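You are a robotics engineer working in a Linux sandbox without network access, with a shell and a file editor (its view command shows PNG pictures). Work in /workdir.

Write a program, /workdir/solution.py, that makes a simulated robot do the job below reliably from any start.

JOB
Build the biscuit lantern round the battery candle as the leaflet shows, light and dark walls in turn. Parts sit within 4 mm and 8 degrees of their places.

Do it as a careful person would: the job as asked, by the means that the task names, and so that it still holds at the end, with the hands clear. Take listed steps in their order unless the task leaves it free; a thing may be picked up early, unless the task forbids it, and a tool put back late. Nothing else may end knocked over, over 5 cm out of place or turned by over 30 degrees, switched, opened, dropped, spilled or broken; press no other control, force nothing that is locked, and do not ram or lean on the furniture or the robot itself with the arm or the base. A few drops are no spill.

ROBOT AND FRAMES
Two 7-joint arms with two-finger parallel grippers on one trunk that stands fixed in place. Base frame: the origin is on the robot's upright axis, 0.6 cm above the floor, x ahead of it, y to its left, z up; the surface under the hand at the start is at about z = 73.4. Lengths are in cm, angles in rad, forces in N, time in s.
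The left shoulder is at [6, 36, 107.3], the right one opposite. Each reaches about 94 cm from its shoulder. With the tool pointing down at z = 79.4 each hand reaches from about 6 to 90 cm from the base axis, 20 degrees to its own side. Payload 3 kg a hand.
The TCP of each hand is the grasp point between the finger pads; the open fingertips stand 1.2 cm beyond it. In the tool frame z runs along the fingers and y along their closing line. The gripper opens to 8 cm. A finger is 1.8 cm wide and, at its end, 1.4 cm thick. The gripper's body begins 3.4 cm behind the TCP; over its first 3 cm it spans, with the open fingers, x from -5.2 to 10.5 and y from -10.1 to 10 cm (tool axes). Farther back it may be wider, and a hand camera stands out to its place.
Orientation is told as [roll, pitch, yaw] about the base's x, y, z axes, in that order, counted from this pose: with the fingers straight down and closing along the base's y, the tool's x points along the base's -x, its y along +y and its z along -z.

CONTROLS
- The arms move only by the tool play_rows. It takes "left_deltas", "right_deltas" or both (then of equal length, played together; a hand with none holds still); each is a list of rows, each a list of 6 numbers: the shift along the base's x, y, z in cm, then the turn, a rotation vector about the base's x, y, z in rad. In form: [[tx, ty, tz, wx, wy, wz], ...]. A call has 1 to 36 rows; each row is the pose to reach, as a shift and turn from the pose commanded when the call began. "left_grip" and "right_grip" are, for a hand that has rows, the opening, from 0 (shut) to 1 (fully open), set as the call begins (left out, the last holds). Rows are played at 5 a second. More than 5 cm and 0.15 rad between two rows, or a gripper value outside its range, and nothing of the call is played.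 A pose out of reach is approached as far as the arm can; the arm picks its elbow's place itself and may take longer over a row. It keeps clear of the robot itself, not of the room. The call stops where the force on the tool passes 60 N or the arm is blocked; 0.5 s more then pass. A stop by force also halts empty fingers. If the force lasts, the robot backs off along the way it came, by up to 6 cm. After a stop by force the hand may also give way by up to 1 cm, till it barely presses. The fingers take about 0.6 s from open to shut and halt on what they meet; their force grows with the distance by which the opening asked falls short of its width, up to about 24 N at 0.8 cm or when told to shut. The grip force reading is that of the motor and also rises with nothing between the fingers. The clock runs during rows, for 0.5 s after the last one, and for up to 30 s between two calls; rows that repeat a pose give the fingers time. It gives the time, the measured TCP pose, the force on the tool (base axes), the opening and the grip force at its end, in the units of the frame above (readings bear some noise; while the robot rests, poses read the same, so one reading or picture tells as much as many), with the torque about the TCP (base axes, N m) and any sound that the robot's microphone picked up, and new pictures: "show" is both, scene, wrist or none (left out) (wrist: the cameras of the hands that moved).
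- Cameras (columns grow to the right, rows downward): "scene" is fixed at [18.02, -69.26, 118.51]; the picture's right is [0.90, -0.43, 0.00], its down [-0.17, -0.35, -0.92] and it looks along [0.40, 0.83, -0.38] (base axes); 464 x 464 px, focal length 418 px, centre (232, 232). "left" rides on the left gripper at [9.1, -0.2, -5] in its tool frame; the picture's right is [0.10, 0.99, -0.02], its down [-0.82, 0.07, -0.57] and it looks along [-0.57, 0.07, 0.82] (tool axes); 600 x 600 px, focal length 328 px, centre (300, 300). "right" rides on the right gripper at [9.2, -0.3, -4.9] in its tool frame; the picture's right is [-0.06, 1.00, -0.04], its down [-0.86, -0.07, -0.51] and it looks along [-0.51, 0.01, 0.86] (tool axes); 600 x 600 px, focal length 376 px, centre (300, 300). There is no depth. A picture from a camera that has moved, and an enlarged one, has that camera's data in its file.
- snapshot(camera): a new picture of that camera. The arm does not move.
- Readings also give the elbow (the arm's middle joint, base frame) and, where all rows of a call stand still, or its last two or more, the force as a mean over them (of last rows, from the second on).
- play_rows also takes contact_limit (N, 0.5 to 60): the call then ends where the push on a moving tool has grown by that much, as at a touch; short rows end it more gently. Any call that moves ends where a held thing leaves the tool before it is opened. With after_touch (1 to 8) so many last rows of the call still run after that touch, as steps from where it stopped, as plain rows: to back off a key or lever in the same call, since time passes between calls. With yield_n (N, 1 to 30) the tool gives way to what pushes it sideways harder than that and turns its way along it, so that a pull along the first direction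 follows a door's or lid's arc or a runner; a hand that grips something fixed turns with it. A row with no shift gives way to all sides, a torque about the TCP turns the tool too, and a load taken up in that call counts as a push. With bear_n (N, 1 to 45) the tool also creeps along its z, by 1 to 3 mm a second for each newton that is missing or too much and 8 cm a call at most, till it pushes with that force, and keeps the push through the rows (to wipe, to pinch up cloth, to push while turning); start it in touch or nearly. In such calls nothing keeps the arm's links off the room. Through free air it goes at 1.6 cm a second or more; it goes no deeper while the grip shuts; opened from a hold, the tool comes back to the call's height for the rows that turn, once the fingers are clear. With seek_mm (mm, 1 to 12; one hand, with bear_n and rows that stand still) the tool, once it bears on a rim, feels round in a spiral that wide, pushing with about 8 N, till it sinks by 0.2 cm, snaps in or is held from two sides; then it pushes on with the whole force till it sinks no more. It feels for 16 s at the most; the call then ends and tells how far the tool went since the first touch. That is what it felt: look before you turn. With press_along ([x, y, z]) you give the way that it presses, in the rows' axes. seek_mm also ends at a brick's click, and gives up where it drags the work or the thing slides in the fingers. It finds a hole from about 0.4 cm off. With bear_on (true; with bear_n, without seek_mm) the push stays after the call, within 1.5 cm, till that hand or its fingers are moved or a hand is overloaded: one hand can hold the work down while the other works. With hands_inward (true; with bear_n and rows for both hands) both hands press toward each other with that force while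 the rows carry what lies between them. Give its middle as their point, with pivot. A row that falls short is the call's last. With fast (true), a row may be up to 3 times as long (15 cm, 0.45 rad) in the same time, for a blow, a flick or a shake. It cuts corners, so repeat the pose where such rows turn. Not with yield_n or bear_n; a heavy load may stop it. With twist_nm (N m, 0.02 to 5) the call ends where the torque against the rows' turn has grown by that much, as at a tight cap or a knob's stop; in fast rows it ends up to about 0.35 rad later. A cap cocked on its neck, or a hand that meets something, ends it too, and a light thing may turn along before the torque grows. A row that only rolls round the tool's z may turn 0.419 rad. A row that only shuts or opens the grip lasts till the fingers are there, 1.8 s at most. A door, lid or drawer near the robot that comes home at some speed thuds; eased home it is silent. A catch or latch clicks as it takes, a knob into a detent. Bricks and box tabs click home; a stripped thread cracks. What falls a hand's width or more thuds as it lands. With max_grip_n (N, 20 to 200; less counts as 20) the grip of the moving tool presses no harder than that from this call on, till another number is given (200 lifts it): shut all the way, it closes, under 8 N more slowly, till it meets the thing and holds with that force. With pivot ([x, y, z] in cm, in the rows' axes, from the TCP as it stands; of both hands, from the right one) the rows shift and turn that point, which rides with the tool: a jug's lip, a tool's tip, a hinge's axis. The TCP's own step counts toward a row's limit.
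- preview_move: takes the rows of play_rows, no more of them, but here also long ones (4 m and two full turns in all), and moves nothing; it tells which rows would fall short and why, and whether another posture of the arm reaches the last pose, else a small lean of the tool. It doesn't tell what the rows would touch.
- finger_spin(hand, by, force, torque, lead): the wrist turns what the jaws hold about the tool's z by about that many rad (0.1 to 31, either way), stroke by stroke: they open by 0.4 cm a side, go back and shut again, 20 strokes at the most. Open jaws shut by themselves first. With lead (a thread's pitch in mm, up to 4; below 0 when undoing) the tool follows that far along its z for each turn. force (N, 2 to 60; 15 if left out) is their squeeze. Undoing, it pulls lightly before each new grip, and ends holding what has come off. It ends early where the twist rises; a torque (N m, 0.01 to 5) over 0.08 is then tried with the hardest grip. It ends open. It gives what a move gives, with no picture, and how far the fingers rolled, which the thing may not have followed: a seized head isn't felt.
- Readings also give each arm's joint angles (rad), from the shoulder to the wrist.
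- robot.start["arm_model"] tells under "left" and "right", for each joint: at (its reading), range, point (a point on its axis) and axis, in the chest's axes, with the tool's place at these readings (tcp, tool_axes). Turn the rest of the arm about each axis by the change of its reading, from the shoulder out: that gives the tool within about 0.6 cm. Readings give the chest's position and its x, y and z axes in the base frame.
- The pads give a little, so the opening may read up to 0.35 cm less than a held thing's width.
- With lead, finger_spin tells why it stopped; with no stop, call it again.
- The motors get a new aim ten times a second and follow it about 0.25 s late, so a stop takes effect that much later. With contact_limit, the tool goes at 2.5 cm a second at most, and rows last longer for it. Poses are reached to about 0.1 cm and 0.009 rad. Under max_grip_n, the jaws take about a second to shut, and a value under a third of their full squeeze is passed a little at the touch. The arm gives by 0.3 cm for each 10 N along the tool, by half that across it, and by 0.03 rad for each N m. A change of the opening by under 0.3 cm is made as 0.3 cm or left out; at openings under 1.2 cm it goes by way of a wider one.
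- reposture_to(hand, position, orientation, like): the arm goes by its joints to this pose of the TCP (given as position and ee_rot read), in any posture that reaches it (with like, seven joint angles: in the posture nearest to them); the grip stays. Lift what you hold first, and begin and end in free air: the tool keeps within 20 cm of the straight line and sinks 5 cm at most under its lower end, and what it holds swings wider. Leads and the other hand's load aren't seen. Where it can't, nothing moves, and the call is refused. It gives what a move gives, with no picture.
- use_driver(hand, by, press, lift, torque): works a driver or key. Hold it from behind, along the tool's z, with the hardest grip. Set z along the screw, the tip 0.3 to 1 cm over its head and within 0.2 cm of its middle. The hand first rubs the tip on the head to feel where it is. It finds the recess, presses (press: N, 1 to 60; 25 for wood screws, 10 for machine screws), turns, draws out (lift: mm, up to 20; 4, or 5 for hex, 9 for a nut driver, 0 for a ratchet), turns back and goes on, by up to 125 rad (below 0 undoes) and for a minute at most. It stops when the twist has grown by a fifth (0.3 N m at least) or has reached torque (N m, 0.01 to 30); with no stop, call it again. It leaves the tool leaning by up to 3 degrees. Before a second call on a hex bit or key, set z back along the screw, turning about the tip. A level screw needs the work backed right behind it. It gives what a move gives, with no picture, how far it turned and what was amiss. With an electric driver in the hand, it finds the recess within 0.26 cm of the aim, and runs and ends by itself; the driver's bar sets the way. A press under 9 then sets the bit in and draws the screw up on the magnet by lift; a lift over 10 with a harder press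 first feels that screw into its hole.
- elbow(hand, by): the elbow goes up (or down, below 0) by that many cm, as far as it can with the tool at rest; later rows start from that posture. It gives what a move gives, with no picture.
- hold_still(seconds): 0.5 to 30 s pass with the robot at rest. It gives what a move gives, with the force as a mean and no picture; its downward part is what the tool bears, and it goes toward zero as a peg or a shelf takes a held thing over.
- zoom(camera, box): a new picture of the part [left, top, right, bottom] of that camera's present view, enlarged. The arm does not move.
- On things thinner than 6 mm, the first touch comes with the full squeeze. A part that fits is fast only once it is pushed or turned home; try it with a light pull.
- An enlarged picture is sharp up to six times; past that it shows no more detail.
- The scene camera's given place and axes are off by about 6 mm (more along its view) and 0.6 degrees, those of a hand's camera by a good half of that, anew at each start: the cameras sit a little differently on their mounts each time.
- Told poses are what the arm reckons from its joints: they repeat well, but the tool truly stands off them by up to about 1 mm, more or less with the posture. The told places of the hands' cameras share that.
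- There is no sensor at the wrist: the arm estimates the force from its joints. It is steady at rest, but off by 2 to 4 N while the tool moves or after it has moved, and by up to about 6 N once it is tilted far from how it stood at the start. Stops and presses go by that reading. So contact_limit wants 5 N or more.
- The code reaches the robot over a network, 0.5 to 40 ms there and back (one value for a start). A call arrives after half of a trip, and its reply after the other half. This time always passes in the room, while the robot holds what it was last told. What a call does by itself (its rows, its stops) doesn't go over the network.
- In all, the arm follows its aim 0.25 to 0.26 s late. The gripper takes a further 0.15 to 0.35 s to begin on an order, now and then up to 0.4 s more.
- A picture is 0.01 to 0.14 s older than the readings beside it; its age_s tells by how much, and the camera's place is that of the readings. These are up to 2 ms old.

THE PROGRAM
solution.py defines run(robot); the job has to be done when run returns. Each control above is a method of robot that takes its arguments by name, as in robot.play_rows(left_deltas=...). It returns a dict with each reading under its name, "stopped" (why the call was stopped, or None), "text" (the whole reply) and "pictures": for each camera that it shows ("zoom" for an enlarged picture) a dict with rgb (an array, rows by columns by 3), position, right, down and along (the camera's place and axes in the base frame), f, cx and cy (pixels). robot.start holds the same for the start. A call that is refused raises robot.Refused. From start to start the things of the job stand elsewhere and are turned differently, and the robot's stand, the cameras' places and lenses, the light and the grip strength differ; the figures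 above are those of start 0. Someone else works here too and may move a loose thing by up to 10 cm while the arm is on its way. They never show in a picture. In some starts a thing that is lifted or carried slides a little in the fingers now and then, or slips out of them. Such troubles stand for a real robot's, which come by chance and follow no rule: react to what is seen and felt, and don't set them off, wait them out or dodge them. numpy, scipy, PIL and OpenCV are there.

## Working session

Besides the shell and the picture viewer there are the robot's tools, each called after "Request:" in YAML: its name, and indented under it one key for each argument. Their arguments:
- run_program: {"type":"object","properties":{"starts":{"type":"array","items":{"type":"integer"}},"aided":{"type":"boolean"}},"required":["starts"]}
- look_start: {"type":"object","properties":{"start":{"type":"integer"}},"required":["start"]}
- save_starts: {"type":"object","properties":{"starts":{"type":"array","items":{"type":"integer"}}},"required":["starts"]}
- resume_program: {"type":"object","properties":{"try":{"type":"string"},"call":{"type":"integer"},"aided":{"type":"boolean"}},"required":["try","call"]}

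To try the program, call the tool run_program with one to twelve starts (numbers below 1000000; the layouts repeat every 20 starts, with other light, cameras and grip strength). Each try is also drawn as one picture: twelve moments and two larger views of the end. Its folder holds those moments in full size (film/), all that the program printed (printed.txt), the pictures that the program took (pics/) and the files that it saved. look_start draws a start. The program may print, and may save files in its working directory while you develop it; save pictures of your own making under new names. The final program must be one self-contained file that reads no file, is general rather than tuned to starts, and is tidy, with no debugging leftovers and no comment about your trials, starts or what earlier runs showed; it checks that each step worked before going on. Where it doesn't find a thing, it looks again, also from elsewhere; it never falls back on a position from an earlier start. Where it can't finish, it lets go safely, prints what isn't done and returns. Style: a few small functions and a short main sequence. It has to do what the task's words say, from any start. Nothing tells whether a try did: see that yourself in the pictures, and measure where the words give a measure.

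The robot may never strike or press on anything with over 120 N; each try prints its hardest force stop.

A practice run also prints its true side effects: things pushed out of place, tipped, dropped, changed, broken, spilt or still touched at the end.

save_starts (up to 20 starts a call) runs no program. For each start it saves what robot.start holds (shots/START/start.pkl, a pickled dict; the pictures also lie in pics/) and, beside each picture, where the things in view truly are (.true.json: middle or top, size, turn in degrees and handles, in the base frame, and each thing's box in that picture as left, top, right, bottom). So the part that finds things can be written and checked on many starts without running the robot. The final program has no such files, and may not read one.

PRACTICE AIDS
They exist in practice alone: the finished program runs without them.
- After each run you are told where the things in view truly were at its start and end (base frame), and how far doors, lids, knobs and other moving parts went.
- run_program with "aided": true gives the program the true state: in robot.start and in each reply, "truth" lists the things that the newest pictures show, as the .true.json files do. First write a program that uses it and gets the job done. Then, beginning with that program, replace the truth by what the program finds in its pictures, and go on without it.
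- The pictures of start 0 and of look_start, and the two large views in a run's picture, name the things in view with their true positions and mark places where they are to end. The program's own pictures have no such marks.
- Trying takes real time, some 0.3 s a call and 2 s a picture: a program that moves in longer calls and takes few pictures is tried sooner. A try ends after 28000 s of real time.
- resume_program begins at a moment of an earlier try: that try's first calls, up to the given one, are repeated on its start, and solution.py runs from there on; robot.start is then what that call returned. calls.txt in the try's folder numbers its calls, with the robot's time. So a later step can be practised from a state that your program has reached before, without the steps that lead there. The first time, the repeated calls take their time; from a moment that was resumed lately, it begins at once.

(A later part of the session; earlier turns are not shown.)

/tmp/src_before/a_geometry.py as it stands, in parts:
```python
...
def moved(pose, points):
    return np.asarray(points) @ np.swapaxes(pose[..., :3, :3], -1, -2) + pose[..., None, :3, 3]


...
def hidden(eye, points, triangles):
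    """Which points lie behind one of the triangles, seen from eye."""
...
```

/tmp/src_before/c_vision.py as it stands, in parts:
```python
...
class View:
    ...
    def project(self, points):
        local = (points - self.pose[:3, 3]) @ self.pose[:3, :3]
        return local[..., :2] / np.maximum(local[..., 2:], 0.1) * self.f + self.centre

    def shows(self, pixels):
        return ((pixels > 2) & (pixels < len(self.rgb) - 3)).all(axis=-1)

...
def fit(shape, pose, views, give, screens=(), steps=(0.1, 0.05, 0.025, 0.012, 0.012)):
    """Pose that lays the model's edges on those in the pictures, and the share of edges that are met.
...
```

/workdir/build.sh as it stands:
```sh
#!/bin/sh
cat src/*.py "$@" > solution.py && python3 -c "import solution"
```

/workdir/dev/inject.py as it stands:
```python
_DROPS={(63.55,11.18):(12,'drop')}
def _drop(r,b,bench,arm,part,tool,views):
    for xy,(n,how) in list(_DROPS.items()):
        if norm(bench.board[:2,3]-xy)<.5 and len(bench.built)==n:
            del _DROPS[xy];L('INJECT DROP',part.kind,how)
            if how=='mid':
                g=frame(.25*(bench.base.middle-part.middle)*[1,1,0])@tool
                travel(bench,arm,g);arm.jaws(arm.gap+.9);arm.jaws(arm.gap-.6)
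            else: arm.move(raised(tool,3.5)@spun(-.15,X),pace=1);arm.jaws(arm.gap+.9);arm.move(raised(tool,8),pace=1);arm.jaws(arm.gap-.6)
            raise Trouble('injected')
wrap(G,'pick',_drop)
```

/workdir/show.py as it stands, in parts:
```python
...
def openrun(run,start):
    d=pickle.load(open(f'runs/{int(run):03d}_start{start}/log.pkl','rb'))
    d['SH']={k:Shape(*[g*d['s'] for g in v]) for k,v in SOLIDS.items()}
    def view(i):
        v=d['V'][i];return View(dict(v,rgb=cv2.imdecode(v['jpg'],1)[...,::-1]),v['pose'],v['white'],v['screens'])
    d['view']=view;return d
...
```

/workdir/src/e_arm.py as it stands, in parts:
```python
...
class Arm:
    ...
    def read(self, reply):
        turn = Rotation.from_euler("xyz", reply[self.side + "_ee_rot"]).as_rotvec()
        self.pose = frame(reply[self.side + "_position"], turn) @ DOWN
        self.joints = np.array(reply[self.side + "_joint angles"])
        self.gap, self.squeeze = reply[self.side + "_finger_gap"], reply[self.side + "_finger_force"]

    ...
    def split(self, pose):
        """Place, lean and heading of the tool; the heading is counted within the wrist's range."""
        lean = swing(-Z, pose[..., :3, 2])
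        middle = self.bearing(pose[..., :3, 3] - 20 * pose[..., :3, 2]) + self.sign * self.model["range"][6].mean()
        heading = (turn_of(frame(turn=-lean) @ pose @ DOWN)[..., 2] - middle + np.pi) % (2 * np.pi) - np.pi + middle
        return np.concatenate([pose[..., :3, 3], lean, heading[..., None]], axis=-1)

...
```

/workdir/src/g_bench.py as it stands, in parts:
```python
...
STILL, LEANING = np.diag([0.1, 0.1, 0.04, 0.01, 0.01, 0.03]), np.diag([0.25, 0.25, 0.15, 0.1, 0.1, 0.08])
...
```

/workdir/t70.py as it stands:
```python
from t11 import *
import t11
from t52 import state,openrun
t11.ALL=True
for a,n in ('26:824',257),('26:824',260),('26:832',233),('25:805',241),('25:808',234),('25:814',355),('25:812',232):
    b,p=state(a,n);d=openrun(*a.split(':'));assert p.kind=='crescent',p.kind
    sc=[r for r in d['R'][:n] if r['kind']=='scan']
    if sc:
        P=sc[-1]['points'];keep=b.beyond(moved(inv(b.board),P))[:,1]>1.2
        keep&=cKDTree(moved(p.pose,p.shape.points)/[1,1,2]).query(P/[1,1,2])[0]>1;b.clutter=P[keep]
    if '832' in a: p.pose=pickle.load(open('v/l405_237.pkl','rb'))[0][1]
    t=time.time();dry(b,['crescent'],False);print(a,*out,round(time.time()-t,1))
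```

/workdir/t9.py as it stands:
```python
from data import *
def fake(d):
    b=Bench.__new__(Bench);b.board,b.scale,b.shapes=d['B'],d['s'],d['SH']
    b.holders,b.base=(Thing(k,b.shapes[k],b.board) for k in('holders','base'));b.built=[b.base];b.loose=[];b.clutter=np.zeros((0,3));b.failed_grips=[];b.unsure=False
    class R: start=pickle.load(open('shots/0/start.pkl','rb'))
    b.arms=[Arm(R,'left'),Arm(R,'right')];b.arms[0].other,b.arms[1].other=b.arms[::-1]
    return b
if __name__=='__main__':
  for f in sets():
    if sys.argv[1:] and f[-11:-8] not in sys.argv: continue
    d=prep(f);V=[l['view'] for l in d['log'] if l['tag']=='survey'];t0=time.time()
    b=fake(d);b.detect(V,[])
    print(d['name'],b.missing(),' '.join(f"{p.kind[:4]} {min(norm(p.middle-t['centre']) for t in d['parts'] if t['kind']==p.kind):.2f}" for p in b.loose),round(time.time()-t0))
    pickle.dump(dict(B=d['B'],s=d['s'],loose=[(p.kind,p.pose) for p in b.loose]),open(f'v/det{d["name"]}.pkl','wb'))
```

```bash
cd /workdir && export OMP_NUM_THREADS=1; cat > t71.py <<'E'
from show import *
d=openrun(26,824);T=[T for k,T in d['R'][12]['others'] if k=='crescent'][0];sh=d['SH']['crescent']
o=[]
for i,v in enumerate(d['V']):
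    if v['call']>680 or v['call']<120: continue
    V=d['view'](i);u=V.project(moved(T,sh.corners))
    if V.shows(u).all() and not hidden(V.pose[:3,3],moved(T,sh.corners),np.vstack(V.screens)).mean()>.3:
        o.append(f"{i}c{v['call']}{v['side'][0]}:{fit(sh,T,[V],LEANING)[1]:.2f}")
print(*o)
E
python3 t71.py; grep -n "plan\|TROUBLE\|SEATED" runs/026_start824/log.txt | head -70 | cut -c1-150 | grep -v None | tail -32
```

```text
43c123r:0.83 44c125r:0.91 45c127r:0.84 46c129r:0.85 151c596l:0.35 157c607l:0.41 159c613r:0.22 160c615r:0.13 161c617r:0.21 162c619r:0.31 166c654l:0.22
38: 213.5 c129 plan candle cost 1.73 right [59.81 13.37 76.73  0.19  0.27 -0.   -0.6 ] [65.27  0.2  78.52 -0.29  0.2   0.    0.97] 0.5s
40: 242.0 c135 plan candle cost 1.71 right [59.8  13.38 76.78  0.19  0.28 -0.   -0.6 ] [65.27  0.2  78.52 -0.29  0.2   0.    0.97] 0.5s
70: 303.3 c179 SEATED candle [0.00 -0.05 0.06 | -0.2 0.1 -0.2]
71: 305.4 c180 plan star wall cost -0.02 left [54.79 15.49 81.8  -0.   -0.    0.   -1.9 ] [67.84  3.87 83.48 -0.   -0.    0.   -0.61] 0.1s
72: 305.4 c180 plan star wall cost -0.10 left [62.4  22.87 81.8  -0.   -0.    0.    1.2 ] [67.84  3.87 83.48 -0.   -0.    0.   -0.61] 0.0s
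73: 305.4 c180 plan star wall cost -0.10 left [72.33 22.88 81.73  0.   -0.    0.   -1.65] [67.84  3.87 83.48 -0.   -0.    0.   -0.61] 0.1s
75: 316.5 c186 plan star wall cost -0.10 left [62.44 22.92 81.78 -0.    0.    0.    1.22] [67.84  3.87 83.48 -0.   -0.    0.   -0.61] 0.0s
103: 371.1 c230 SEATED star wall [0.01 0.02 0.06 | -1.8 0.2 -0.1]
104: 373.2 c231 plan star wall cost 0.05 left [54.79 15.49 81.8  -0.   -0.    0.   -1.9 ] [67.17 -3.79 83.49 -0.   -0.    0.    0.44] 0.1s
105: 373.2 c231 plan star wall cost -0.03 left [72.33 22.88 81.73  0.   -0.    0.   -1.65] [67.17 -3.79 83.49 -0.   -0.    0.    0.44] 0.0s
107: 384.9 c237 plan star wall cost -0.03 left [72.35 22.87 81.77 -0.    0.    0.   -1.65] [67.17 -3.79 83.49 -0.   -0.    0.    0.44] 0.0s
135: 444.8 c285 SEATED star wall [0.03 -0.02 0.03 | 0.1 -0.1 0.5]
136: 446.8 c286 plan star wall cost 0.06 left [54.79 15.49 81.8  -0.   -0.    0.   -1.9 ] [60.86  0.58 83.5   0.    0.   -0.   -1.65] 0.1s
138: 460.6 c292 plan star wall cost 0.06 left [54.77 15.48 81.78 -0.   -0.    0.   -1.91] [60.86  0.58 83.5   0.    0.   -0.   -1.65] 0.1s
166: 502.5 c327 SEATED star wall [0.04 -0.04 0.05 | 0.2 0.1 0.4]
168: 504.6 c328 plan arch wall cost 0.02 left [69.   14.64 81.79 -0.01 -0.02  0.   -1.76] [62.68 -3.44 83.5   0.   -0.    0.   -0.61] 0.1s
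169: 504.6 c328 plan arch wall cost -0.12 left [55.57 25.41 81.79 -0.01  0.01  0.   -1.64] [62.68 -3.44 83.5   0.   -0.    0.   -0.61] 0.1s
171: 516.6 c334 plan arch wall cost -0.14 left [55.66 25.49 81.75 -0.   -0.    0.   -1.6 ] [62.68 -3.44 83.5   0.   -0.    0.   -0.61] 0.0s
199: 559.0 c366 SEATED arch wall [-0.00 -0.02 0.03 | 0.2 -0.2 0.1]
201: 561.1 c367 plan arch wall cost 0.09 left [69.   14.64 81.79 -0.01 -0.02  0.   -1.76] [63.35  4.23 83.48  0.   -0.    0.    0.44] 0.1s
203: 573.3 c373 plan arch wall cost 0.06 left [69.07 14.68 81.75 -0.   -0.    0.   -1.77] [63.35  4.23 83.48  0.   -0.    0.    0.44] 0.1s
231: 662.9 c439 SEATED arch wall [0.04 0.01 0.07 | 0.1 -0.4 0.3]
245: 676.5 c446 plan arch wall cost 2.61 right [ 56.04 -17.64  76.03  -0.01  -0.02   0.     0.97] [52.62 -7.17 76.09  0.    0.   -0.    0.44] 0.2s
248: 676.5 c446 plan arch wall cost 2.64 right [ 56.04 -17.64  76.03  -0.01  -0.02   0.     0.97] [52.64 -7.16 76.09  0.    0.   -0.    0.96] 0.2s
251: 676.5 c446 plan arch wall cost 2.66 right [ 56.04 -17.64  76.03  -0.01  -0.02   0.     0.97] [52.61 -7.17 76.09  0.   -0.    0.   -0.09] 0.2s
253: 676.5 c446 plan arch wall cost 4.73 right [49.74 -6.9  76.15 -0.08 -0.94  0.    3.06] [51.9  -8.17 81.56  0.52 -0.36  0.    0.96] 0.4s
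269: 722.4 c481 SEATED arch wall [-0.05 -0.03 0.16 | -0.2 -0.0 -1.2]
278: 738.3 c488 plan arch wall cost 4.74 right [49.67 -6.84 76.22 -0.07 -0.78  0.    3.06] [ 58.28 -17.42  81.56   0.64  -0.45   0.     0.96] 0.5s
279: 738.3 c488 plan arch wall cost -0.01 right [ 59.06 -16.32  81.84   0.    -0.     0.    -0.61] [69.63 -0.16 83.54  0.   -0.    0.    1.49] 0.1s
295: 785.6 c523 SEATED arch wall [0.03 -0.02 -0.03 | -0.0 0.0 0.7]
296: 787.3 c524 plan arch wall cost -0.01 right [ 59.04 -16.29  81.8   -0.    -0.     0.    -0.6 ] [69.63 -0.16 83.54  0.   -0.    0.    1.49] 0.1s
301: 806.6 c533 plan arch wall cost 0.00 right [ 59.08 -16.29  81.76   0.    -0.     0.    -0.58] [69.63 -0.16 83.54  0.   -0.    0.    1.49] 0.1s
```

```bash
cd /workdir && sed -n 5,36p runs/026_start824/log.txt | cut -c1-190; grep -c . runs/02*/log.txt | head -0; grep -B12 "NOT SEATED" runs/02[0-6]*/log.txt | grep "NOT SEATED" | cut -c1-150
```

```text
 114.8 c60 plan roof cost -0.17 right [ 71.85 -20.43  78.87  -0.     0.     0.     0.54] [65.28  0.17 88.05  0.   -0.    0.    0.43] 0.3s
 114.8 c60 plan large ring cost 2.18 right [ 49.91 -30.27  74.89   0.02  -0.01   0.    -1.65] [65.26  0.17 86.46  0.   -0.    0.    0.43] 0.2s
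 114.8 c60 plan small ring cost 0.69 right [ 46.9  -16.98  75.96  -0.01   0.02   0.     0.44] [65.27  0.16 87.6   0.   -0.    0.    0.43] 1.2s
 114.8 c60 plan dome cost 0.68 left [50.28 11.81 75.99  0.    0.03 -0.   -0.6 ] [65.26  0.16 88.93  0.   -0.    0.   -0.09] 1.0s
 114.8 c60 plan candle None 0.5s
 124.5 c64    fit#3 candle q0.82 col0.91 n1 [-0.01 0.04 0.07 | -0.4 2.2 -0.1] 
 124.5 c64 plan candle None 0.5s
 124.5 c64 plan candle None 0.5s
 124.5 c64 plan candle cost 1.76 right [59.81 13.39 76.8   0.2   0.27 -0.   -0.63] [65.28  0.17 78.52 -0.29  0.2   0.    0.96] 0.5s
 124.5 c64 plan candle None 0.5s
 124.5 c64 plan candle None 0.5s
 124.5 c64 plan candle cost 1.28 right [59.81 13.39 76.8   0.2   0.27 -0.   -0.63] [ 58.45 -14.06  76.75  -0.15   0.32   0.     0.44] 0.6s
 134.9 c68    fit#4 arch wall q0.80 col0.67 n1 [0.00 0.02 -0.01 | -0.1 0.1 0.4] 
 134.9 c68 plan arch wall cost -0.03 left [64.24 15.4  81.83 -0.    0.    0.   -1.66] [ 58.45 -14.06  81.84   0.    -0.     0.    -0.61] 0.1s
 152.2 c78   play left {'contact_limit': 9} miss [-0.01 -0.01 0.02 | 0.0 0.1 -0.2] gap 1.65 0.0 F [-1.3  2.   2.8] 
 152.2 c79    fit#5 arch wall q0.90 col0.27 n1 [0.00 -0.05 -0.01 | 0.1 0.4 -0.0] 
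 152.2 c79    fit#6 arch wall q0.83 col0.45 n1 [-0.00 0.05 -0.02 | -0.1 -0.2 -0.1] 
 155.2 c80   play left {'contact_limit': 9} miss [0.03 -0.02 -0.03 | 0.0 0.1 -0.2] gap 1.65 0.0 F [0.  0.6 0.9] 
 159.3 c84   feel 1.65 0.1
 164.7 c89   feel 0.56 2.5
 164.7 c89 PINCH 0.56 0.56 2.2 True 10s
 170.0 c93    fit#7 arch wall q0.88 col0.11 n1 [0.01 0.02 0.07 | 0.0 -0.1 -0.5] 
 170.0 c93   slip [0.01 0.01 -0.07 | -0.1 -0.1 0.5]
 172.4 c96    fit#8 arch wall q0.88 col0.12 n1 [0.04 -0.02 0.02 | 0.0 -0.1 0.3] 
 172.4 c96   slip [-0.03 -0.00 -0.02 | -0.1 -0.1 -0.3]
 174.9 c99   play left {'contact_limit': 8} miss [-0.07 -0.03 -0.10 | -0.0 -0.1 -0.1] gap 0.56 1.8 F [0.2 1.  2.2] 
 174.9 c101    fit#9 arch wall q0.86 col0.14 n1 [0.02 0.04 -0.07 | 0.5 -0.2 0.8] 
 174.9 c101   slip [-0.00 0.02 0.07 | -0.5 0.1 -0.8]
 178.4 c105    fit#10 arch wall q0.36 col0.28 n4 [-0.44 -0.58 -0.04 | 3.2 -2.3 1.5] FAIL
 178.4 c105 NOT SEATED arch wall [0.00 0.00 0.00 | 0.0 0.0 0.0]
 178.4 c105 TROUBLE the arch wall does not sit right
 213.5 c129    fit#11 base q0.67 col0.85 n1 [-0.01 0.03 0.00 | 0.0 0.0 0.4] 
runs/020_start515/log.txt: 233.7 c147 NOT SEATED arch wall [-0.58 -0.22 -0.11 | -0.5 -0.9 -6.0]
runs/021_start615/log.txt:1166.6 c704 NOT SEATED star wall [-0.00 0.00 0.00 | 0.0 0.0 -0.0]
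runs/022_start714/log.txt: 639.8 c444 NOT SEATED star wall [-0.00 0.00 0.00 | 0.0 0.0 0.0]
runs/022_start716/log.txt: 910.2 c574 NOT SEATED arch wall [-0.00 0.00 0.00 | 0.0 0.0 -0.0]
runs/022_start718/log.txt: 790.1 c539 NOT SEATED arch wall [0.00 0.00 0.00 | 0.0 0.0 -0.0]
runs/022_start719/log.txt:1039.2 c707 NOT SEATED dome [0.35 -0.12 0.12 | 0.1 0.4 0.0]
runs/022_start719/log.txt:1136.7 c771 NOT SEATED dome [0.18 -0.35 0.10 | 0.4 0.3 0.2]
runs/024_start745/log.txt: 897.5 c627 NOT SEATED crescent [0.00 0.00 0.00 | 0.0 0.0 -0.0]
runs/025_start800/log.txt: 175.0 c104 NOT SEATED crescent [0.13 0.02 0.45 | 1.0 -0.6 -0.6]
runs/025_start817/log.txt: 416.8 c268 NOT SEATED star wall [-0.00 0.00 0.00 | 0.0 0.0 -0.0]
runs/026_start824/log.txt: 178.4 c105 NOT SEATED arch wall [0.00 0.00 0.00 | 0.0 0.0 0.0]
runs/026_start828/log.txt: 194.5 c117 NOT SEATED crescent [-0.05 -0.25 0.03 | 3.3 -0.1 1.4]
runs/026_start834/log.txt: 483.6 c340 NOT SEATED star wall [-0.04 0.03 0.07 | 2.3 0.3 -0.1]
```

```bash
cd /workdir && cat > t72.py <<'E'
import glob
for f in sorted(glob.glob('runs/01[5-9]*/log.txt')+glob.glob('runs/0[23]*/log.txt')):
    L=open(f).read().split('\n')
    for i,l in enumerate(L):
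        if 'SEATED' in l and 'wall' in l and not any(' base ' in x for x in L[i-4:i]):
            p=[x for x in L[:i] if 'PINCH' in x][-1].split()[3]
            pl=[x for x in L[:i] if "'contact_limit': 8" in x][-1].split('miss')[1]
            print(f[5:17],'NOT' in l,p,pl[:95],'|',L[i-1].split('n',1)[1][:60])
E
python3 t72.py
```

```text
016_start204 False 0.55  [-0.06 -0.02 -0.27 | 0.0 -0.1 -0.1] gap 0.55 2.8 F [-2.1  0.8  2.7]  | 1 [0.01 -0.02 0.09 | 0.3 -0.1 0.6] 
016_start215 False 0.59  [0.07 0.04 -0.00 | 0.1 0.2 0.3] gap 0.57 2.1 F [ 1.7 -1.5  3. ]  | 1 [0.07 0.00 0.18 | 0.4 0.2 -0.5] 
016_start217 False 4.55  [-0.02 0.04 -0.03 | -0.0 0.1 0.2] gap 4.46 2.2 F [0.3 1.7 3.5]  | 1 [-0.05 -0.03 0.00 | 0.1 0.1 -0.3] 
016_start217 False 0.60  [-0.01 -0.00 -0.07 | -0.1 -0.0 -0.2] gap 0.6 1.6 F [ 2.3 -0.2  3.3]  | 1 [0.10 0.11 0.00 | -1.3 1.1 0.0] 
018_start315 False 0.59  [0.05 -0.01 -0.03 | 0.1 0.0 -0.1] gap 0.57 2.2 F [0.6 0.1 1.9]  | 1 [-0.18 0.10 -0.02 | -0.4 -0.6 0.7] 
018_start317 False 4.56  [-0.04 -0.05 -0.07 | 0.0 0.2 -0.2] gap 4.47 3.7 F [ 1.  -0.4  1.6]  | 1 [-0.03 -0.03 -0.02 | -0.1 -0.3 1.0] 
018_start317 False 0.60  [-0.09 0.01 -0.22 | 0.2 -0.1 -0.0] gap 0.57 3.8 F [-0.7  1.6  5.4]  | 1 [0.08 -0.03 0.09 | 0.0 0.4 0.9] 
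019_start315 False 0.59  [-0.05 0.03 -0.00 | 0.1 0.3 -0.2] gap 0.57 2.2 F [ 1.5 -0.8  0.3]  | 1 [0.03 0.01 -0.02 | -0.1 0.0 -0.3] 
019_start317 False 4.56  [-0.02 -0.00 -0.06 | 0.2 0.4 0.1] gap 4.47 3.4 F [0.2 0.2 0.7]  | 1 [0.10 -0.05 -0.03 | 0.9 0.9 1.7] 
019_start317 False 0.60  [-0.05 -0.02 -0.18 | 0.0 0.1 0.2] gap 0.6 3.0 F [-0.9  0.6  3.2]  | 1 [0.11 0.06 0.02 | -0.1 0.3 0.8] 
019_start412 False 4.56  [-0.03 -0.04 -0.01 | -0.1 0.1 -0.2] gap 4.47 2.5 F [0.4 0.4 0.1]  | 1 [-0.10 -0.00 -0.14 | -0.9 0.1 0.1] 
019_start412 False 4.56  [-0.02 0.03 -0.01 | 0.0 0.1 -0.1] gap 4.5 1.7 F [1.3 0.2 1.2]  | 1 [-0.04 0.07 -0.03 | 0.0 -0.1 0.3] 
020_start504 False 0.56  [-0.04 0.02 -0.13 | 0.2 -0.3 -0.2] gap 0.55 2.6 F [-1.1 -0.4  1.5]  | 1 [0.12 0.08 0.07 | -1.5 1.1 0.3] 
020_start515 False 0.59  [-0.09 -0.01 -0.20 | -0.2 -0.1 -0.0] gap 0.57 3.1 F [ 0.5 -1.6  3.9]  | 1 [0.12 0.00 0.05 | -0.0 -0.2 0.8] 
020_start515 True 0.59  [0.00 0.02 0.06 | 0.1 0.2 0.1] gap 0.57 2.2 F [-1.   1.   1.4]  | 4 [-0.66 -0.15 -0.11 | -0.6 -0.9 -6.0] 
021_start602 False 0.60  [0.01 0.05 -0.05 | 0.1 0.0 0.1] gap 0.58 1.7 F [-2.8  1.1  2.2]  | 1 [0.01 0.06 -0.01 | -0.1 -0.1 -0.1] 
021_start615 False 0.59  [-0.03 -0.02 -0.02 | 0.3 -0.0 0.1] gap 0.58 2.2 F [ 0.7  1.7 -0.4]  | 1 [0.08 0.01 -0.02 | -0.9 -0.1 -0.1] 
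021_start615 False 4.48  [0.03 0.07 0.04 | 0.2 -0.1 0.1] gap 4.44 1.1 F [-2.1  0.2  3.4]  | 1 [0.01 0.07 -0.03 | 0.0 0.0 -0.5] 
021_start615 False 4.48  [-0.02 0.05 -0.01 | -0.0 -0.0 0.0] gap 4.42 2.4 F [ 2.8  0.9 -1.6]  | 1 [-0.12 0.02 -0.01 | 0.6 0.3 0.2] 
021_start615 False 4.48  [0.01 0.01 -0.03 | -0.0 0.1 0.0] gap 4.42 2.5 F [-0.7  1.   0.4]  | 1 [0.01 -0.02 0.07 | 0.8 0.0 -0.2] 
021_start615 False 4.48  [0.01 -0.03 -0.04 | -0.1 -0.0 0.0] gap 4.42 2.1 F [-0.2 -1.  -0.8]  | 1 [-0.02 0.02 -0.01 | -0.3 0.2 -0.1] 
021_start615 False 4.48  [0.00 -0.03 -0.03 | -0.0 0.3 -0.1] gap 4.42 2.0 F [1.4 0.6 0.9]  | 1 [-0.11 0.05 0.03 | 0.9 -0.1 0.1] 
021_start615 False 4.48  [-0.04 -0.03 -0.01 | -0.1 -0.2 0.0] gap 4.42 2.2 F [ 0.5 -0.7 -1. ]  | 1 [0.05 -0.09 0.01 | 0.7 0.1 0.8] 
021_start615 True 4.48  [-0.01 -0.00 -0.02 | 0.1 -0.0 -0.2] gap 4.43 2.3 F [ 1.2 -3.   1.2]  | 4 [0.45 -0.08 0.10 | -0.9 -0.2 -1.3] FAIL
021_start615 False 4.48  [-0.05 0.06 -0.00 | -0.2 0.2 -0.1] gap 4.42 2.2 F [ 0.3 -1.6 -1.1]  | 1 [0.04 0.02 0.02 | -0.2 0.1 0.3] 
021_start618 False 4.50  [-0.01 0.01 -0.02 | 0.2 -0.2 0.3] gap 4.4 2.2 F [1.6 1.  0.1]  | 1 [-0.01 -0.01 -0.05 | -0.3 0.6 -0.8] 
021_start618 False 4.50  [-0.02 0.04 -0.00 | 0.1 -0.0 -0.1] gap 4.44 2.3 F [-0.3 -0.1  1.1]  | 1 [-0.02 0.05 -0.03 | 0.6 0.5 0.0] 
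021_start618 False 4.50  [-0.03 0.07 -0.08 | 0.3 0.0 0.1] gap 4.4 2.0 F [-0.2  0.9 -0.4]  | 1 [0.03 -0.07 -0.01 | -0.2 0.9 0.7] 
021_start618 False 4.50  [-0.01 0.04 -0.01 | 0.0 0.1 -0.1] gap 4.4 1.9 F [-0.8  0.5 -0.6]  | 1 [-0.19 -0.05 -0.10 | 0.6 0.1 0.0] 
021_start618 False 4.50  [-0.04 0.05 -0.07 | -0.0 0.2 -0.3] gap 4.4 2.4 F [ 1.3 -1.   2.2]  | 1 [-0.09 -0.03 0.05 | 0.2 -0.2 -0.2] 
021_start618 False 4.50  [-0.03 0.05 -0.07 | 0.1 0.1 0.2] gap 4.4 3.1 F [-1.3  0.3 -1.2]  | 1 [-0.02 0.07 -0.07 | 0.6 0.4 -0.2] 
021_start618 False 4.50  [-0.04 0.06 -0.08 | -0.2 0.2 -0.2] gap 4.4 2.2 F [ 1.3 -0.1 -0.9]  | 1 [0.06 -0.17 -0.06 | -0.5 0.2 0.2] 
021_start618 False 4.50  [0.01 -0.02 -0.03 | 0.2 -0.1 -0.1] gap 4.4 2.0 F [0.8 1.  0.7]  | 1 [0.03 0.05 -0.07 | -0.0 0.6 -0.4] 
021_start618 False 4.50  [0.02 0.03 -0.04 | 0.0 0.2 -0.1] gap 4.4 2.3 F [ 0.3  1.2 -0.6]  | 1 [0.06 -0.02 -0.05 | -0.7 -0.9 0.5] 
021_start618 False 4.50  [-0.04 -0.05 0.03 | 0.0 0.2 0.2] gap 4.4 2.7 F [-1.  -0.9 -1.6]  | 1 [0.07 -0.04 -0.07 | -0.1 0.6 0.3] 
021_start618 False 4.50  [0.00 0.01 0.00 | 0.0 0.1 0.2] gap 4.4 2.8 F [ 0.1 -0.5 -0.8]  | 1 [0.04 0.04 0.01 | -0.3 -1.4 -0.6] 
022_start704 False 0.56  [-0.03 -0.02 -0.09 | 0.1 -0.2 -0.2] gap 0.55 1.6 F [1.7 0.6 3.1]  | 1 [0.02 -0.08 0.02 | 0.5 0.2 0.0] 
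022_start709 False 0.56  [-0.03 0.07 -0.02 | -0.4 0.1 0.1] gap 0.56 2.1 F [-1.  -4.2  1.2]  | 1 [0.13 -0.19 0.00 | 2.3 1.0 -1.7] 
022_start714 False 4.24  [0.02 0.00 -0.05 | -0.0 -0.2 0.1] gap 4.1 2.5 F [0.  1.1 0.2]  | 1 [0.01 0.03 -0.08 | -0.4 -0.4 -0.2] 
022_start714 True 4.24  [0.02 -0.04 -0.02 | -0.2 0.0 0.1] gap 4.1 3.0 F [-1.7 -0.9  2.2]  | 4 [-0.30 0.09 0.10 | -0.6 -0.8 -1.6] FAIL
022_start714 False 0.56  [-0.02 -0.01 -0.06 | 0.1 0.2 0.1] gap 0.53 1.0 F [ 0.4 -0.4  1. ]  | 1 [0.04 0.01 0.03 | -0.3 0.2 -0.1] 
022_start714 False 4.24  [-0.02 0.01 -0.02 | 0.3 0.1 -0.0] gap 4.1 2.3 F [ 0.2 -0.1  0. ]  | 1 [0.07 0.04 -0.01 | -0.6 0.3 -0.2] 
022_start714 False 4.24  [-0.08 0.02 0.01 | -0.0 0.3 -0.3] gap 4.1 2.6 F [-0.1 -0.2  0.6]  | 1 [0.13 0.10 -0.01 | -0.6 0.1 -0.1] 
022_start716 False 4.36  [-0.03 0.01 -0.05 | 0.0 0.0 -0.0] gap 4.25 1.6 F [-1.3  2.7 -0.1]  | 4 [0.00 0.09 -0.03 | 0.7 -0.1 -0.2] 
022_start716 True 4.36  [-0.05 0.05 -0.01 | 0.1 0.1 -0.0] gap 4.25 2.0 F [-0.9  0.1 -0.6]  | 4 [-0.46 0.45 0.07 | -0.7 -0.3 0.1] FAIL
022_start716 False 4.36  [0.01 0.02 -0.02 | 0.1 -0.0 -0.2] gap 4.25 2.5 F [ 1.  -0.7 -0.7]  | 1 [0.04 0.07 -0.00 | -0.2 -0.0 0.3] 
022_start717 False 4.55  [0.05 0.00 -0.05 | 0.1 0.1 0.3] gap 4.44 3.0 F [-1.1 -1.3 -0.3]  | 1 [-0.05 -0.01 -0.14 | -0.2 -0.0 1.8] 
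022_start717 False 0.60  [-0.01 0.01 -0.07 | -0.1 -0.0 -0.2] gap 0.59 0.6 F [-0.7 -0.9  2. ]  | 1 [0.02 -0.02 0.01 | 0.4 -0.2 0.3] 
022_start718 False 4.50  [0.03 0.01 -0.00 | 0.0 -0.0 -0.1] gap 4.42 1.7 F [-1.2 -1.5  1. ]  | 1 [-0.01 -0.03 -0.10 | -0.0 0.2 -0.3] 
022_start718 True 4.50  [-0.10 -0.02 -0.04 | 0.4 -0.2 -0.0] gap 4.4 2.2 F [-2.1 -1.1  3.4]  | 4 [0.40 0.34 -0.05 | -1.6 -0.5 0.5] FAIL
022_start718 False 4.50  [0.01 0.02 -0.02 | 0.1 -0.1 -0.0] gap 4.4 1.9 F [-2.4 -0.7  0.2]  | 1 [0.01 -0.05 -0.10 | 0.4 0.5 -0.2] 
022_start718 False 4.50  [-0.01 0.00 -0.03 | -0.4 0.0 0.1] gap 4.4 2.3 F [-2.7  0.8  2.1]  | 1 [-0.03 0.06 -0.12 | 0.7 -0.1 -0.1] 
022_start718 False 4.50  [-0.16 -0.03 -0.05 | -0.1 -0.3 0.0] gap 4.4 1.9 F [-3.2 -3.3  3.8]  | 1 [0.04 -0.03 0.08 | -0.0 0.0 -0.4] 
024_start746 False 0.57  [0.01 0.02 -0.06 | 0.2 -0.1 0.1] gap 0.57 1.9 F [ 1.9 -0.2  1.7]  | 1 [0.17 0.05 0.02 | -0.8 1.9 0.1] 
025_start815 False 0.59  [-0.02 0.01 0.02 | 0.1 0.1 -0.0] gap 0.58 1.9 F [1.2 1.3 0.3]  | 1 [-0.08 -0.01 -0.04 | -0.2 -0.3 -0.1] 
025_start817 True 4.56  [-0.01 0.01 0.06 | 0.1 0.0 -0.2] gap 4.51 1.5 F [ 0.7 -0.6  1.9]  | 4 [0.51 -0.51 0.02 | 3.1 1.1 2.5] FAIL
025_start817 False 4.56  [0.05 -0.01 0.03 | -0.2 -0.0 0.1] gap 4.48 1.9 F [ 0.8 -1.   0.5]  | 1 [0.02 -0.11 -0.03 | -0.5 -0.8 0.3] 
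025_start817 False 4.56  [0.01 -0.00 -0.03 | 0.1 0.0 0.2] gap 4.48 1.9 F [-2.1 -2.9  1.2]  | 4 [-0.13 -0.16 -0.03 | 0.1 0.1 -1.1] 
025_start817 False 0.60  [0.04 0.01 -0.05 | 0.0 -0.1 0.2] gap 0.59 3.0 F [-1.1  0.3  1.8]  | 1 [-0.01 0.00 -0.06 | -0.0 0.1 -0.3] 
026_start824 True 0.56  [-0.07 -0.03 -0.10 | -0.0 -0.1 -0.1] gap 0.56 1.8 F [0.2 1.  2.2]  | 4 [-0.44 -0.58 -0.04 | 3.2 -2.3 1.5] FAIL
026_start824 False 4.24  [0.02 0.01 -0.02 | -0.3 0.0 -0.1] gap 4.23 2.5 F [ 0.4 -1.   0.4]  | 1 [-0.16 0.06 -0.02 | 1.2 0.1 -0.0] 
026_start824 False 4.24  [-0.02 0.04 0.02 | -0.3 0.1 -0.1] gap 4.23 2.4 F [ 1.  -0.8  2.4]  | 1 [-0.02 0.03 -0.03 | -0.0 -0.0 0.7] 
```

```bash
cd /workdir && export OMP_NUM_THREADS=1; (timeout 560 python3 t11.py 100 120 > /tmp/a.txt 2>&1 & timeout 560 python3 t35.py wall 0 16 > /tmp/b.txt 2>&1; wait); cut -c1-200 /tmp/a.txt /tmp/b.txt
```

```text
100 sm:r24/0$2.1 
104 ASIDE(ar:l0/0) la:r1/0$2.2 
105 la:r13/10$2.3 
109 TROUBLE: NO DOME WAS FOUND FAILED [65.  2.] ca(13,9) sm(-18,-14) la(-16,6) ro(7,-22) cr(-15,-26)
115 ASIDE(ar:r0/0!W) 
116 ASIDE(do:r4/28$2.1) 
117 ASIDE(la:r26/28) ASIDE(st:l20/20E$3.0) ASIDE(ar:l0/0) 
118 sm:r17/10$2.1 
0 100 6 [-9. 11.] 24 ASIDE(ar:l45/45E$4.8) ar:r0/0
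1 101 3 [ 1. 31.] -44 ASIDE(st:l45/45E$5.6) st:l0/0
2 102 6 [ 9. 31.] -179 ASIDE(ar:l0/0E$3.4L) ASIDE(ar:l54/36E$4.6) ar:r0/0
3 103 5 [-16.  20.] -22 ar:l0/0 ASIDE(ar:l0/0E$2.5L) ASIDE(ar:l35/55E$4.8) ar:l0/0
4 104 5 [10. 19.] 172 ar:l0/0 ASIDE(ar:l0/0E$2.5L) ASIDE(ar:r0/0E$2.8L) ASIDE(ar:r54/36E$4.7) ar:r0/0
5 105 5 [-8. 28.] -17 ar:l0/0 ASIDE(ar:l0/0E$3.0L) ASIDE(ar:l45/45E$5.1) ar:l0/0
6 106 3 [-8. 11.] 16 ASIDE(ar:l0/0) ASIDE(ar:r0/0!W) ASIDE(st:l0/0E$2.9L) st:r54/36E$4.9
7 107 6 [-15.  23.] 19 ASIDE(ar:l0/0E$2.5L) ASIDE(ar:r45/45E$4.8) ar:l0/0
8 108 5 [-13.  30.] -26 ar:l0/0 ASIDE(ar:l54/36E$5.5) ar:l0/0
10 110 5 [-15.  13.] 13 ar:l0/0 ASIDE(ar:l54/36E$4.6) ar:r0/0
11 111 1 [12. 28.] -144 st:l0/0 st:l0/0 ASIDE(st:l0/0E$3.1L) ASIDE(st:r45/45E$4.7) st:r0/0
12 113 4 [-2. 30.] -24 ar:l0/0 ar:l0/0 ASIDE(ar:l0/0E$4.2L) ASIDE(la:r0/0) ASIDE(ar:r45/45E$4.7) ar:l0/0
13 114 6 [-15.  19.] 45 ASIDE(ar:l54/36E$4.4) ar:r0/0
14 115 1 [11. 17.] -170 st:l0/0 st:l0/0 ASIDE(st:l0/0E$2.6L) st:r35/55E$4.9
15 116 6 [11. 25.] -173 ASIDE(ar:l15/15E$3.8L) ASIDE(ar:r0/0E$2.6L) ASIDE(ar:l54/36E$4.5) ar:l0/0
```

```bash
cd /workdir && sed -i '1s/.*/_DROPS={(64.22,7.29):(12,"drop"),(58.38,16.18):(12,"drop"),(69.44,-2.9):(12,"drop"),(65.01,2.43):(12,"mid"),(69.06,19.39):(12,"drop")}/' dev/inject.py && ./build.sh dev/log.py dev/inject.py && cp -r src src_027
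```

```text
(no output)
```

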